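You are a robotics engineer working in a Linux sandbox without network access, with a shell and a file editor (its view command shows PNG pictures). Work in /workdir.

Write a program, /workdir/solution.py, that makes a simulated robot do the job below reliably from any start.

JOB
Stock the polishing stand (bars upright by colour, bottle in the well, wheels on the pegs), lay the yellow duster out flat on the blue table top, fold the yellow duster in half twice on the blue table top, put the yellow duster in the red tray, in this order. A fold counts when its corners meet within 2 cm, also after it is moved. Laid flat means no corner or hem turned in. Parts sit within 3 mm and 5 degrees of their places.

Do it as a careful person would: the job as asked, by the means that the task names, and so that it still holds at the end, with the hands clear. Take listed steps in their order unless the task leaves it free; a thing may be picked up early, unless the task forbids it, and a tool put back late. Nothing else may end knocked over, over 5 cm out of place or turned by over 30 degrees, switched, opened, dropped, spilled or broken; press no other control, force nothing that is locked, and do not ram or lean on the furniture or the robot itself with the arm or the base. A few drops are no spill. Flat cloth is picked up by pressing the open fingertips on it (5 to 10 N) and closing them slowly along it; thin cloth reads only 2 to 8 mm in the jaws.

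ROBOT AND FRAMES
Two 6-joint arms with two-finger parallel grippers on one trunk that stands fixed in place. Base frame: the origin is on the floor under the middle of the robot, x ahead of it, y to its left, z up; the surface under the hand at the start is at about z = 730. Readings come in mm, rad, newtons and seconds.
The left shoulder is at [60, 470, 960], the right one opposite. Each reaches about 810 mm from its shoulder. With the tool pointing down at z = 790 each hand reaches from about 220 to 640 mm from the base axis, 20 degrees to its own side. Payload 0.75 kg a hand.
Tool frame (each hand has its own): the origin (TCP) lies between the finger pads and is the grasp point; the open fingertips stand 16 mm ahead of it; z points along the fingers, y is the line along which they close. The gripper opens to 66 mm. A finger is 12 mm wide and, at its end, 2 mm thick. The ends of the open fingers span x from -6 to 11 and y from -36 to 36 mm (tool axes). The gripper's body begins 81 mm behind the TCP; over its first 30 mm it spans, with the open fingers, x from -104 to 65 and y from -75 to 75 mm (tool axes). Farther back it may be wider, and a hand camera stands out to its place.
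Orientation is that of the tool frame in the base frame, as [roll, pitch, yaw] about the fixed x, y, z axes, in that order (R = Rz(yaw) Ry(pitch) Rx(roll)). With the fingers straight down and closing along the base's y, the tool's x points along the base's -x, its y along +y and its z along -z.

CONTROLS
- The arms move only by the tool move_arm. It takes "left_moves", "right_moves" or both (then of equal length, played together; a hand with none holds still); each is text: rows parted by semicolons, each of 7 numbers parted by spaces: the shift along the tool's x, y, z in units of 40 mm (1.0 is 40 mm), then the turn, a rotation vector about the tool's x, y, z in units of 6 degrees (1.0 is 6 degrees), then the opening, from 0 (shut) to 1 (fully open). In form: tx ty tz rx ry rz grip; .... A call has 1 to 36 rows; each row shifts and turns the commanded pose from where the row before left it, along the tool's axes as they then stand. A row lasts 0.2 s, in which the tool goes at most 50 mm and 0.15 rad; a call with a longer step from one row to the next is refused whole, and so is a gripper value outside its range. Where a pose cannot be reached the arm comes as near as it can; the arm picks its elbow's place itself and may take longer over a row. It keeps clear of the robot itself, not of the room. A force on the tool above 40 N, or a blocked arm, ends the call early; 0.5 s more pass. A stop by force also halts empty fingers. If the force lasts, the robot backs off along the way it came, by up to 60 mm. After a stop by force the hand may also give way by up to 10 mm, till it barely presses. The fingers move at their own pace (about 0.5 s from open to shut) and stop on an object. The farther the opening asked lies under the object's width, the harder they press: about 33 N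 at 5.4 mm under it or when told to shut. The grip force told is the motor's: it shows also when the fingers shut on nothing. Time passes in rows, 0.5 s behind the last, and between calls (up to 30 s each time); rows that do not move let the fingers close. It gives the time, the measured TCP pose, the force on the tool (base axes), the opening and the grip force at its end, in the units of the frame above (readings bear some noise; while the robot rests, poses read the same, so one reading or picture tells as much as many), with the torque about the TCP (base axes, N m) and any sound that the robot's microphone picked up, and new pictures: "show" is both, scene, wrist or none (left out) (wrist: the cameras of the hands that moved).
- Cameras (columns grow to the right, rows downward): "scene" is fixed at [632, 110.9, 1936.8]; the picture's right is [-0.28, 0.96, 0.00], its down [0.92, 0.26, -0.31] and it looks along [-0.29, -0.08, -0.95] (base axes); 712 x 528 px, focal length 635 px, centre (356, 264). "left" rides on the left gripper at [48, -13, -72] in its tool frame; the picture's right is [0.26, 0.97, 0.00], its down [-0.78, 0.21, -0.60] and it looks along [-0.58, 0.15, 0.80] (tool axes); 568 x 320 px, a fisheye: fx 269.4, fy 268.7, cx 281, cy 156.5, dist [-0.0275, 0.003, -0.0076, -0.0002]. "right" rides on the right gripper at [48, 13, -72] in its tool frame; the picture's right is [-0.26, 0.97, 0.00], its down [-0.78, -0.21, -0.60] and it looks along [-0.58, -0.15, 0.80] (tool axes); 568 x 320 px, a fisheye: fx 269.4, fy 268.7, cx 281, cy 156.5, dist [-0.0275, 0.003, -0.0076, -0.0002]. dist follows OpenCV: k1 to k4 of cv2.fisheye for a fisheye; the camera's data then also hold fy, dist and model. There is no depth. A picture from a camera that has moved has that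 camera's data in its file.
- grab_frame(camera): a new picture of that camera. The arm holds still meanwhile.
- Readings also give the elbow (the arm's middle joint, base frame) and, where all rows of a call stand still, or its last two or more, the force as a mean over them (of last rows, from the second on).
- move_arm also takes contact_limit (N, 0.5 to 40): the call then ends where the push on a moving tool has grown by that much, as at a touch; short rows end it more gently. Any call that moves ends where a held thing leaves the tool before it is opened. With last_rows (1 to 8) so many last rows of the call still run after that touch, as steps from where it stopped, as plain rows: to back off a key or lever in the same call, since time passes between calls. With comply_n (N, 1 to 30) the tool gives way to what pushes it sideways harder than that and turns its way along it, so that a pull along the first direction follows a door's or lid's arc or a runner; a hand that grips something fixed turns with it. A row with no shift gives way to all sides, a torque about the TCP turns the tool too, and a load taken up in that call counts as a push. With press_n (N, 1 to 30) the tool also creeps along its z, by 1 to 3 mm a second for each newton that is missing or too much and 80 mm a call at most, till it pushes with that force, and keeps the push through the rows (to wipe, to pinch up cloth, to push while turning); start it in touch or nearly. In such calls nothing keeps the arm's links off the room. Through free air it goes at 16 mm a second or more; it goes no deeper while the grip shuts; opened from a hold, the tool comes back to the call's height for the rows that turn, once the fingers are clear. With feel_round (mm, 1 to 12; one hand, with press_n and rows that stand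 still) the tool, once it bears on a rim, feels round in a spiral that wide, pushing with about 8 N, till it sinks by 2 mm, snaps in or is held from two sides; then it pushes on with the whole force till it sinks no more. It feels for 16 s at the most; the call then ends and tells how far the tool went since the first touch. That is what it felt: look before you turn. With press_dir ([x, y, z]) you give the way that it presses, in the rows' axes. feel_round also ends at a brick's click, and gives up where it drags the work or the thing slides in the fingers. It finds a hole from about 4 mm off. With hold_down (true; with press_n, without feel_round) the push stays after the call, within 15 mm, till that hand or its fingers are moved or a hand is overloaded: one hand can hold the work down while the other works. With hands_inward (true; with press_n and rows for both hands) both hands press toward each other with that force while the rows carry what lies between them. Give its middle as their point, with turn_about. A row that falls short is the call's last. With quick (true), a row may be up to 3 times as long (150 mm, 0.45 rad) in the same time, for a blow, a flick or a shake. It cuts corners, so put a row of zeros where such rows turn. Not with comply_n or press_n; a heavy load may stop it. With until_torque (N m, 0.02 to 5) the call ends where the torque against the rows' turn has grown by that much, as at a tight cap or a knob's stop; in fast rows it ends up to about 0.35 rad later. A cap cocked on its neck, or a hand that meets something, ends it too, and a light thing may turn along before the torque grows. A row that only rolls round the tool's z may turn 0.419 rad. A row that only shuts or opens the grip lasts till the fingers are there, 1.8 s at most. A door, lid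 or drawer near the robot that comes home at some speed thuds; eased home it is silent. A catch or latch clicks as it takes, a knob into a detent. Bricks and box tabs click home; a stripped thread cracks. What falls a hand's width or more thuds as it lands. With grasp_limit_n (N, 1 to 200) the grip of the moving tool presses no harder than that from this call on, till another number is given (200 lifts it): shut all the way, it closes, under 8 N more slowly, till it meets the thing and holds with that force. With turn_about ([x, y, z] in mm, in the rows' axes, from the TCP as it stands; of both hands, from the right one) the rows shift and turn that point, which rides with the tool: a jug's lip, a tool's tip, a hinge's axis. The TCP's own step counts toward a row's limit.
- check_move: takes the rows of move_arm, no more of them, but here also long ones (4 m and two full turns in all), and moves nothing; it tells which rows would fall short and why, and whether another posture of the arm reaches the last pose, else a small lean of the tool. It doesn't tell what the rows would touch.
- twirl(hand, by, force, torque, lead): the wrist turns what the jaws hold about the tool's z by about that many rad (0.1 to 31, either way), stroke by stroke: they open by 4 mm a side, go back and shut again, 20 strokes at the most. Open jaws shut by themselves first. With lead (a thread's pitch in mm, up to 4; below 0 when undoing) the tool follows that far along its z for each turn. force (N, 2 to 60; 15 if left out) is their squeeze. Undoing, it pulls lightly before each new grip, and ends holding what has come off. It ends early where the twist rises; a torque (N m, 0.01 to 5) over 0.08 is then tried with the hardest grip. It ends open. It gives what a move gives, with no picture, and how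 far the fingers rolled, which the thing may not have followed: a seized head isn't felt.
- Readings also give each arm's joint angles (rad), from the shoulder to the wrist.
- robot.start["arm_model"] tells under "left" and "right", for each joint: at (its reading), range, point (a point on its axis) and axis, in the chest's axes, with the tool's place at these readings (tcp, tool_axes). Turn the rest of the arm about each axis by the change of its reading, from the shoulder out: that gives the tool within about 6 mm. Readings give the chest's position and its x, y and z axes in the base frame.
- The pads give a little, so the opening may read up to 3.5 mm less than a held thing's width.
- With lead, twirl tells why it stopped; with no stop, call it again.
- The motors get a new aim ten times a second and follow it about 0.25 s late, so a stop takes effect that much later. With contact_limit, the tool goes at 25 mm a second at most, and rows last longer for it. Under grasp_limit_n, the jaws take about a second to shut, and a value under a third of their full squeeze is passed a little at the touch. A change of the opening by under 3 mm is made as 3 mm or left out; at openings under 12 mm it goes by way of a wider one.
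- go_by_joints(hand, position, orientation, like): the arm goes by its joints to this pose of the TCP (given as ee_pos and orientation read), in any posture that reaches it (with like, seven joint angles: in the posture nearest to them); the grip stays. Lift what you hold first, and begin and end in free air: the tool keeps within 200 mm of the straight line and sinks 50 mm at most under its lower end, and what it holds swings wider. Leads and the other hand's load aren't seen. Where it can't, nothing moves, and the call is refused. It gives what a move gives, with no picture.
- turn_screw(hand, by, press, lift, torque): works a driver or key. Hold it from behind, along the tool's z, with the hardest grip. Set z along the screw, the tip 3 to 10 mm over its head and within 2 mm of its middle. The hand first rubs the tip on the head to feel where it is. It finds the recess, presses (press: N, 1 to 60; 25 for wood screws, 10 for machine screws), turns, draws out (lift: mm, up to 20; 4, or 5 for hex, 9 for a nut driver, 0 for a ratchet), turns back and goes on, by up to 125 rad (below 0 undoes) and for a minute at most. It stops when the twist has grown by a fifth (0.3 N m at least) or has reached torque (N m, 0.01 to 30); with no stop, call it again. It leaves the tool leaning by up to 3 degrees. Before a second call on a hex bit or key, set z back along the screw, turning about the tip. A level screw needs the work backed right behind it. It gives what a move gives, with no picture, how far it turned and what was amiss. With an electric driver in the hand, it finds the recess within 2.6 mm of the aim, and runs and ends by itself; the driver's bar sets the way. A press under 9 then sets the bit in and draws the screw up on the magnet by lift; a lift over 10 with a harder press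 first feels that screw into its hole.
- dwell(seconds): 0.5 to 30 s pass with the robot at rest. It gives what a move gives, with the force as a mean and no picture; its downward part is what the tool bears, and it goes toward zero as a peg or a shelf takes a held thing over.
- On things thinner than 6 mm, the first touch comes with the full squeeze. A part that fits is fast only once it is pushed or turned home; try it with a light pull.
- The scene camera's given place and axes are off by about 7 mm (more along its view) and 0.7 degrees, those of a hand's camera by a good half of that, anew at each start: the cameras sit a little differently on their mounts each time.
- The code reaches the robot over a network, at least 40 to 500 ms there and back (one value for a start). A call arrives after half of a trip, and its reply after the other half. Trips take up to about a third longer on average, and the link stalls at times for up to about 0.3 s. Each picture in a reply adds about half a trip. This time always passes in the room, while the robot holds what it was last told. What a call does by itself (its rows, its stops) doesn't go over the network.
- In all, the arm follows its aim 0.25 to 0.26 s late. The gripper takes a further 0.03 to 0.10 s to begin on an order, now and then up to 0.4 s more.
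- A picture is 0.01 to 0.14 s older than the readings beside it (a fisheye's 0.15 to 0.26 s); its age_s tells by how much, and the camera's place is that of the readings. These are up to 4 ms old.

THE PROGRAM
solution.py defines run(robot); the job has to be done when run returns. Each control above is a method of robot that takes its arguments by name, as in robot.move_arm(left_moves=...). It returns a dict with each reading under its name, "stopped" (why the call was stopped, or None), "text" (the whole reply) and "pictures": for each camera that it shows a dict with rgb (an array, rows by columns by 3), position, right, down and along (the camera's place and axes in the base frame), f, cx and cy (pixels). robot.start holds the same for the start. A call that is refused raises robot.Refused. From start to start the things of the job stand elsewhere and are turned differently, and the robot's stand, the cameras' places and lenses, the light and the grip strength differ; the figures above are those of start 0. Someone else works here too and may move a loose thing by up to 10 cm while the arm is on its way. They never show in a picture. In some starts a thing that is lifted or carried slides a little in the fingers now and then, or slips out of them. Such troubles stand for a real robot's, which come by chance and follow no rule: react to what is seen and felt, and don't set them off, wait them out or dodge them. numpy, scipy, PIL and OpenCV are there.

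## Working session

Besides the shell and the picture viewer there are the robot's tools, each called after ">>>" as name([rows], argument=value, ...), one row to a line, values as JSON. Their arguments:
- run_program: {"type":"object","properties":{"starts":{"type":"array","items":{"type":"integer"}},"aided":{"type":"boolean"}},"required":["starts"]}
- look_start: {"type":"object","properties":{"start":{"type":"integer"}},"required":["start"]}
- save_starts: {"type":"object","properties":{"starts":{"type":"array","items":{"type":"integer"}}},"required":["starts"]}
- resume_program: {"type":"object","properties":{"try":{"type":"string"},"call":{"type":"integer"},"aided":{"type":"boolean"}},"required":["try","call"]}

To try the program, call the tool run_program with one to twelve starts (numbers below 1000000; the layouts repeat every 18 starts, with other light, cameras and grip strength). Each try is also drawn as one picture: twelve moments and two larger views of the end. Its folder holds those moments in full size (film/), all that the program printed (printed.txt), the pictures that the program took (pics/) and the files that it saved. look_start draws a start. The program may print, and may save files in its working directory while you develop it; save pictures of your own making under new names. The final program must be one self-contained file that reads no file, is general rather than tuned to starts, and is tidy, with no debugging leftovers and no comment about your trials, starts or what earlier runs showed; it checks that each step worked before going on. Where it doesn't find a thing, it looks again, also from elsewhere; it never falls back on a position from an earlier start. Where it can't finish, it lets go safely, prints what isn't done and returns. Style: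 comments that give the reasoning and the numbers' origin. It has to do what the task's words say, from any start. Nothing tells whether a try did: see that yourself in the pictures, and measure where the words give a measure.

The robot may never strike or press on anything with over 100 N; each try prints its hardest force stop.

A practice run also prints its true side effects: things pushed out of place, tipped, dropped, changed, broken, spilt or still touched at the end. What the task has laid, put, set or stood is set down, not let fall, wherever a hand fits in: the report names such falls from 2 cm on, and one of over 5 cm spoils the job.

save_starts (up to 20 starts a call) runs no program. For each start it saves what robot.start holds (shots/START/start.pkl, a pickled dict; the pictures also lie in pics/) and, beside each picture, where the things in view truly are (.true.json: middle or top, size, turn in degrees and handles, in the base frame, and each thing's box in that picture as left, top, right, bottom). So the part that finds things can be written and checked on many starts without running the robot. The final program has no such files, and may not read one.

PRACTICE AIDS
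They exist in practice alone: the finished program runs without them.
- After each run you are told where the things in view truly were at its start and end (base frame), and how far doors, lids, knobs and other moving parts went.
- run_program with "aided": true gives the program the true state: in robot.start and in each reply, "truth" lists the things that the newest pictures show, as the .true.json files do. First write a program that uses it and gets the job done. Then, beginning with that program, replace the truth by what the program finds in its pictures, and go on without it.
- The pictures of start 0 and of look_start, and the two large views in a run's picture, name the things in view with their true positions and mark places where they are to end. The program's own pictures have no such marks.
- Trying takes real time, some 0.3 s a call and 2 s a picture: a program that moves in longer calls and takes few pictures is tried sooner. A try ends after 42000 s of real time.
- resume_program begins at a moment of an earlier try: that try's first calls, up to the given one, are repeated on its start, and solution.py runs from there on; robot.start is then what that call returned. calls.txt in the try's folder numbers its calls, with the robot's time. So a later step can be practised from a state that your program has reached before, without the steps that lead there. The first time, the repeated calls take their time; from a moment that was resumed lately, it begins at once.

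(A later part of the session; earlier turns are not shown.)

```bash
cd /workdir && wc -l src/*.py dev/*.py
```

```text
   102 src/00_head.py
   218 src/10_arm.py
   220 src/20_vision.py
   301 src/30_world.py
   216 src/40_parts.py
    78 src/45_room.py
   320 src/50_stock.py
   209 src/55_cloth.py
   248 src/60_hands.py
   289 src/70_duster.py
   127 src/80_fold.py
    32 dev/ba0.py
    28 dev/cam0.py
    59 dev/chain.py
    68 dev/debug.py
    26 dev/dry.py
    40 dev/emod.py
    44 dev/exp.py
    24 dev/fing.py
    24 dev/kin0.py
    10 dev/lg.py
  2348 dev/lib.py
    38 dev/main_c1.py
    18 dev/main_c2.py
    17 dev/main_cal.py
    40 dev/main_d1.py
    14 dev/main_d2.py
    27 dev/main_d3.py
    10 dev/main_d4.py
    21 dev/main_e1.py
    29 dev/main_e2.py
    18 dev/main_e3.py
    18 dev/main_e4.py
    17 dev/main_f1.py
    16 dev/main_fr.py
    43 dev/main_g1.py
    41 dev/main_g2.py
    30 dev/main_g3.py
    44 dev/main_g4.py
    14 dev/main_h.py
    25 dev/main_h1.py
    29 dev/main_h2.py
    12 dev/main_h3.py
    73 dev/main_k1.py
    82 dev/main_k2.py
   104 dev/main_k3.py
    31 dev/main_k4.py
    17 dev/main_p1.py
    16 dev/main_p2.py
    20 dev/main_p3.py
    16 dev/main_s1.py
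    33 dev/main_w1.py
    17 dev/off.py
    24 dev/pin.py
    18 dev/raw.py
    14 dev/rect.py
    20 dev/rect2.py
    30 dev/replay.py
    87 dev/sfit.py
    30 dev/sv.py
    13 dev/t1.py
    13 dev/t10.py
    28 dev/t11.py
    10 dev/t12.py
    12 dev/t13.py
     9 dev/t14.py
     6 dev/t15.py
    22 dev/t16.py
     4 dev/t17.py
    25 dev/t18.py
    38 dev/t19.py
    23 dev/t2.py
    11 dev/t20.py
    13 dev/t21.py
    20 dev/t22.py
    13 dev/t23.py
    22 dev/t24.py
    14 dev/t25.py
    14 dev/t26.py
    12 dev/t27.py
     7 dev/t28.py
    20 dev/t29.py
     9 dev/t3.py
     7 dev/t30.py
    19 dev/t31.py
    19 dev/t32.py
     9 dev/t33.py
    17 dev/t34.py
    14 dev/t35.py
    14 dev/t36.py
     8 dev/t4.py
    12 dev/t40.py
    20 dev/t41.py
    19 dev/t42.py
    26 dev/t5.py
     8 dev/t6.py
    15 dev/t7.py
    20 dev/t8.py
    11 dev/t9.py
    15 dev/tri.py
  6795 total
```

```bash
cd /workdir && cat src/70_duster.py
```

```text
# ---------------------------------------------------------------- spreading the duster
#
# The duster keeps a crease wherever it is bent back sharply. So a corner that may be turned in is never
# pinched, and the piece in the jaws, which can't turn over, always goes in front when the duster is laid.

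X, Y = np.eye(2)
# A hem is pinched with one finger on the bare table, so that no strip is left over that could turn under.
HEM_DEPTH, HEM_END = SPAN / 2 - 3.5, 15.0
HANG = SIDE - 14                        # of the duster below two such pinches
TIP_DEPTH, TIP_SPAN = 70.0, 50.0        # a tip that may be anything is pinched this far in
TRAIL = SIDE * 2 ** 0.5 - TIP_DEPTH     # what hangs below such a pinch
ANY_TURN = range(-90, 90, 18)
LONG_GRIP = 185.0
TOE = 15 * DEG                          # bows the hanging duster so that its lower corners point away from the robot


class Spreader(Pincher):
    true_hem = X                        # the direction from the hem that the last lay left free, into the duster

    @property
    def lane(self):
        """From where to where along y the table is free between stand and tray."""
        return self.stand(box_points(*STAND_BOX))[:, 1].max(), self.tray(TRAY)[:, 1].min()

    @property
    def bed(self):
        """The middle of the duster's place: in that lane, as near as platform and table allow."""
        near = max(PLATFORM_X + 84, self.table.p[0] - TABLE_HALF[0] + 20)
        # The right arm runs out of reach when the table stands far to the left, so keep to the stand's side.
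        return np.array([near + SIDE / 2, min(self.lane[0] + SIDE / 2 + 34, np.mean(self.lane))])

    @property
    def farthest(self):
        """How far ahead the fingertips may go, for the rails on the wall."""
        return self.table.p[0] + TABLE_HALF[0] - 46

    def duster(self, height=2.0):
        """The duster's outline in a new picture from above."""
        for _ in range(3):
            view = self.look()
            cloth = cloth_in(view, height)
            if cloth:
                self.find_tray(view)
                return cloth
        raise Lost

    def within_reach(self, middle, apart, toe=0.0):
        """Whether both hands, side by side, can hold the duster so far apart about this point."""
        columns, body = self.obstacles(), hand_points(8)
        return all(any(arm.room(pose) > 0.08 and columns.clearance(pose(body)) > 10 and pose(HAND_BODY)[:, 2].min() > TABLE_Z + 15
                       for pose in reaching(arm, middle + side * apart / 2 * np.r_[Y, 0], -side * np.pi / 2,
                                            least_lean(apart), self.rolls[arm.name] - side * toe))
                   for arm, side in zip(self.arms, (1, -1)))

    def hem_grip(self, cloth, hem, exact, deeper=0.0, away=False):
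        """Both hands' poses as far apart on a hem as they can get, or None. With the hands side by side the
        hem faces the robot, or else `away` from it. An `exact` grip has both corners with the ridges along the hem."""
        stations = [HEM_END, hem.length - HEM_END]
        if not exact:
            stations += [station for trim in (20, 45, 70) for station in (HEM_END + trim, hem.length - HEM_END - trim)
                         if hem.length - trim > LONG_GRIP + 2 * HEM_END]
        options, grips = {}, []
        for arm, station in itertools.product(self.arms, stations):
            at_corner = station < 30 or hem.whole and station > hem.length - 30
            spot = cloth.nearest(hem.start + station * hem.way) + (HEM_DEPTH + deeper) * hem.inward
            turns = (-10, 0, 10) if exact else (-10, 0, 10, 80, 90, 100) if at_corner else (-20, -10, 0, 10, 20, 70, 90, 110)
            options[arm, station] = self.pinch_options(arm, spot, hem.way, turns, SPAN)
        for left, right in itertools.permutations(stations, 2):
            if (abs(left - right) > min(LONG_GRIP, hem.length - 2 * HEM_END - 1)
                    and (cross(hem.inward, hem.way) * (left - right) < 0) == away):
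                pair = self.best_pair(options[self.left, left], options[self.right, right])
                if pair:
                    grips.append((pair[0] - abs(left - right) / 20, *pair[1:]))
        return min(grips, key=lambda grip: grip[0])[1:] if grips else None

    def take_hem(self, hem, grip):
        """Pinch a hem. Returns how far apart to hold the hands, the y for their middle that keeps the duster
        in its lane, and how long it hangs."""
        note("HEM", hem.start, hem.end, hem.chance, hem.doubt)
        apart = self.pinch_both(*grip) - 5
        spare = max(0.0, SIDE - 2 * HEM_END - apart)        # of the held hem, beyond the second hand
        corner_right = norm(tips(self.right)[:2] - hem.start) < hem.length / 2
        self.true_hem = X if spare > 0.8 * SIDE or hem.whole else Y if corner_right else -Y
        return apart, self.bed[1] - spare * (0.45 if corner_right else 0.0), np.hypot(HANG, 0.7 * spare)

    def fling(self, points, apart, toe=0.0):
        """Lift what both hands hold to the first of the points, take it through the others and let go."""
        here, start = (tips(self.left) + tips(self.right))[:2] / 2, points[0]
        via = at((2 * here + start[:2]) / 3, 0.5 * (start[2] - TABLE_Z))
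        self.carry_both([via, start - 45 * UP, start], apart, toe=toe, fling=points[1:])
        cloth_truth(self, "laid")
        self.let_go(*self.arms)

    def lay_back(self, hem, grip):
        """Take the duster by a hem that faces the robot, and lay it on its place from the far edge to the near one."""
        apart, y, length = self.take_hem(hem, grip)
        end, toe = np.array([self.bed[0] - SIDE / 2 + 30, y]), TOE * (apart > LONG_GRIP)
        run = min(265.0, self.farthest - 70 - end[0])
        while run > 200 and not self.within_reach(at(end + run * X, length + 40), apart, toe):
            run -= 5
        note("run", run, apart)
        self.fling(flinging(end, X, run - 230, run, length), apart, toe)

    def lay_forward(self, hem, grip, away):
        """Take the duster by a hem and lay it so that the opposite hem lies before the robot.

        If the held hem faces the robot, this turns the duster over, and that hem is laid back on top of it.
        """
        apart, y, length = self.take_hem(hem, grip)
        end = np.array([self.bed[0] + SIDE / 2, y])
        start = max(0.0, end[0] - self.farthest + 30)
        while start < 80 and not self.within_reach(at(end - start * X, length + 40), apart):
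            start += 5
        points = flinging(end, -X, start, 205, length)
        limit = end[0] - (0 if away else 95)
        while len(points) > 5 and not (points[-1][0] <= limit and self.within_reach(points[-1], apart)
                                       and self.within_reach(at(points[-1], 14), apart) | (not away)):
            points.pop()
        x, height = points[-1][0], points[-1][2] - TABLE_Z
        rest = [(x, 14)] if away else [(x, 0.7 * height), (x - 20, 0.4 * height), (x - 55, 26), (x - 80, 13)]
        note("run", start, apart, x, height)
        if height > 14:
            points += list(paced([points[-1], *(at((x, y), height) for x, height in rest)], 24))[1:]
        self.true_hem = X
        self.fling(points, apart)

    def facing(self, cloth, hem):
        """The turn, and the place for the duster's middle, that bring a hem before both hands; or None."""
        angle = -angle_of(hem.inward)
        outline, ends = ((points - cloth.middle) @ rot_z(angle)[:2, :2].T for points in (cloth.outline, np.array([hem.start, hem.end])))
        near = self.bed[0] - SIDE / 2 + 8 if hem.length > LONG_GRIP else PLATFORM_X + 135     # close hands lean apart
        goal = np.array([min(near - ends[0, 0], self.farthest + 10 - outline[:, 0].max()), self.lane[0] + 28 - outline[:, 1].min()])
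        reach = norm(goal + ends - self.right.shoulder[:2]).min()
        fits = goal[1] + outline[:, 1].max() < self.lane[1] + 10 and reach < 665 and abs(angle) < 75 * DEG    # more crumples it
        return (angle, goal) if fits and (abs(angle) > 10 * DEG or norm(goal - cloth.middle) > 12) else None

    def slide(self, cloth, angle, goal):
        """Press both open fingertips on the duster's middle, and turn and shift it on the table."""
        arm, parts = self.left, eased(max(abs(angle) / 0.1, norm(goal - cloth.middle) / 8))
        heading = bearing(arm, (goal + cloth.middle) / 2) - angle / 2
        for lean in np.arange(0, 37, 9) * DEG:
            path = [tips_at(at(cloth.middle + part * (goal - cloth.middle), 0), heading + part * angle, lean) for part in [0, *parts]]
            if min(arm.room(pose) for pose in [hovering(path[0], 75), *path]) > 0.02:
                break
        note("SLIDE", angle / DEG, cloth.middle, goal)
        self.touch(arm, path[0], FULL_OPEN, 4)
        self.stroke(arm, [pose.raised(tips(arm)[2] - TABLE_Z) for pose in path[1:]], FULL_OPEN, 4)
        self.go(arm, hovering(arm.pose, FLIGHT), speed=15)
        self.true_hem = X

    def trail(self, cloth, variant):
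        """Hang the duster from a point near one of its tips, which untangles it, and lay it out from there."""
        corners = sorted(cloth.corners(), key=lambda corner: -norm(corner.point - cloth.middle) - 60 * corner.chance)
        # It folds most easily along its threads, and those run with the hems.
        spots = [(corner.inside(TIP_DEPTH), -corner.inward, corner.legs if corner.clean else [corner.inward, left_of(corner.inward)])
                 for corner in corners[:3]] + [(cloth.middle, X, [X, Y])]
        spots = spots[variant % len(spots):] + spots
        for arm, (spot, out, ways) in itertools.product(self.arms, spots):
            options = [option for way in ways for option in self.pinch_options(arm, spot, way, (-10, 0, 10), TIP_SPAN)]
            if options:
                break
        # The tip is to go in front, and the wrist has to be able to turn it there.
        turn = self.trail_course() - angle_of(out)
        pose = min(options, key=lambda option: option[0] + abs(wrap(heading_of(option[1]) + turn + 45 * DEG)), default=(0, None))[1]
        self.pinch(arm, pose, TIP_SPAN)
        if arm is self.left:
            self.lay_trail(-45 * DEG + np.clip(wrap(heading_of(pose) + turn + 45 * DEG), -0.8, 0.8))
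        else:                           # only fetch it
            self.carry(arm, [tips(arm) + 380 * UP, at(self.bed - (60, 60), 380)])

    def trail_course(self):
        return max(42 * DEG, np.arccos(min(1.0, (self.farthest - 75 - PLATFORM_X - 130) / TRAIL)))

    def lay_trail(self, heading):
        """Lay what the left hand holds from the near right to the far left. What hangs lowest is always one of
        the duster's own corners, and that comes to lie before both hands."""
        arm, way = self.left, rot_z(self.trail_course())[:2, 0]
        end = np.array([PLATFORM_X + 130, self.bed[1] - 145]) + TRAIL * way
        start, *points = flinging(end, -way, TRAIL - 240, TRAIL - 10, TRAIL + 15)
        self.carry(arm, [at(tips(arm), max(200, tips(arm)[2] - TABLE_Z)), start - 40 * UP, start], heading, fling=points)
        self.let_go(arm)
        self.true_hem = X

    def iron(self, cloth, corners):
        """Open corners that are turned onto the duster: one fingertip pins it, the other strokes outward."""
        middle = cloth.quad().mean(0)
        for corner in corners:
            out, short = unit(corner - middle), norm(cloth.nearest(corner) - corner)
            pin = corner - (2 * short + 17) * out           # the corner's tip lies twice as far in as its fold
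            options = [(*option, arm) for arm in self.arms
                       for option in self.pinch_options(arm, pin + 25 * out, left_of(out), (-30, -15, 0, 15, 30), 64)]
            note("IRON", corner, short, len(options))
            if options:
                _, pose, arm = min(options, key=lambda option: option[0])
                way = pose.R[:, 1] * np.sign(pose.R[:2, 1] @ out)
                R = rot(2.5 * DEG * np.cross(way, UP)) @ pose.R      # so that the pinning finger bears the load
                self.touch(arm, Pose(at(pin + 10 * out, 0) - 10 * way - R @ PINCH, R), 14, 5)
                widths = np.arange(19, 65, 5.0)
                self.stroke(arm, [arm.pose.moved(way * (width - 14) / 2) for width in widths], widths, 5)
                self.go(arm, hovering(arm.pose, FLIGHT), speed=15)
                self.park(arm)

    def put_down(self, arm):
        """Lay what one hand holds on the duster's place, clear of stand and tray, and let go."""
        end = self.bed - (SIDE / 2 - 30, 95)
        try:
            if holding(arm) and tips(arm)[2] > TABLE_Z + 60:
                if arm is self.left:
                    return self.lay_trail(None)
                self.carry(arm, [at(end + step * X, height) for step, height in ((190, 300), (120, 220), (20, 60), (0, 12))],
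                           heading_of(arm.pose))
        except Lost:
            pass
        self.let_go(arm)

    def release(self):
        """Put down whatever the hands hold, and take them out of the picture. The left has more reach and goes last."""
        if holding(self.left) and self.right.width < 16:
            self.let_go(self.right)
            self.park(self.right)
        for arm in sorted(self.arms, key=holding):
            if arm.width < 16:
                self.put_down(arm)
            self.park(arm)

    def next_move(self, cloth, done):
        """A letter for the move that the duster needs next, and that move. `done` has the letters so far:
        Trail, Walk along a part of a hem, Lay by a whole hem, Forward, Over, Iron, Rotate, and ! where one failed."""
        failures = done[-6:].count("!")
        lays = "".join(letter for letter in done.split("T")[-1] if letter in "WLFO!")
        share, deeper = cloth.area / SIDE ** 2, 3.0 * (failures % 3)
        # A duster that lies double passes for a smaller one, and a lay by its corners only clamps the layers.
        if not done or done.endswith("L") and share < 0.74 or len(lays) >= (4 if share < 0.6 else 12):
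            return "T", lambda: self.trail(cloth, failures)
        stubborn = lays.endswith("LL") and share > 0.8
        if (share > 0.85 or lays.endswith(("O", "F"))) and not done.endswith("II"):
            # Corners that were held end on top. Those that trailed end below, where ironing only sets the crease.
            corners = [corner for corner, short in zip(cloth.quad(), cloth.shortfalls()) if BLUNT <= short < 45
                       and (corner[0] < cloth.middle[0] or stubborn and "O" in lays)]
            if corners and not done.endswith("I") or corners and lays.endswith("O"):
                return "I", lambda: self.iron(cloth, corners)
        hems = [hem for hem in cloth.hems() if hem.chance > 0.2 and (lays or not hem.whole or hem.doubt < 3)]
        if lays and share < (0.93 if lays.endswith("W") else 0.8):
            hems = [hem for hem in hems if hem.inward @ self.true_hem > 0.5] or hems
        for whole in (True, False):
            chosen = sorted((hem for hem in hems if hem.whole == whole), key=lambda hem: max(hem.doubt, 2.5)
                            - min(hem.length, SIDE - 10) / 12 - hem.inward @ self.true_hem - hem.chance)
            for hem in chosen:
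                for away, exact in itertools.product((False, True), (True, False) if whole else (False,)):
                    grip = self.hem_grip(cloth, hem, exact, deeper, away) if whole or not away else None
                    if grip and (away or whole and stubborn):
                        return "F" if away else "O", lambda: self.lay_forward(hem, grip, away)
                    if grip:
                        return "L" if whole else "W", lambda: self.lay_back(hem, grip)
                    move = self.facing(cloth, hem) if whole and not exact and hem.inward[0] > 0.8 and not done.endswith("R") else None
                    if move:
                        return "R", lambda: self.slide(cloth, *move)
        for hem in chosen if not done.endswith("RR") else ():
            move = self.facing(cloth, hem)
            if move:
                return "R", lambda: self.slide(cloth, *move)
        return "T", lambda: self.trail(cloth, failures)

    def spread(self, rounds=40):
        """Lay the duster out flat. Returns its outline.

        Trailed, it shows a corner with a stretch of its hems. Held there and at a point of one hem, it hangs
        with that corner's other hem free, and so that shows whole when it is laid. By that it is laid out.
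        """
        done = ""
        for _ in range(rounds):
            try:
                cloth = self.duster()
                cloth_truth(self, "SPREAD?")
                note("RECT", cloth.frame()[2], cloth.shortfalls(), cloth.area ** .5, [(round(float(k.doubt), 1), round(float(k.chance), 1)) for k in cloth.corners() if k.doubt < 4.5],
                     [(round(h.length), h.whole) for h in cloth.hems()])
                self.done = done
                checkpoint(self)
                if cloth.flat():
                    return cloth
                letter, move = self.next_move(cloth, done)
                done += letter
                note("DOING", done)
                move()
            except Lost:
                done += "!"
                note("LOST", done, [l.split(", in ")[1] for l in traceback.format_exc().split("\n") if ", in " in l][1:])
            self.release()
        raise Failed("the duster is not laid out flat")
```

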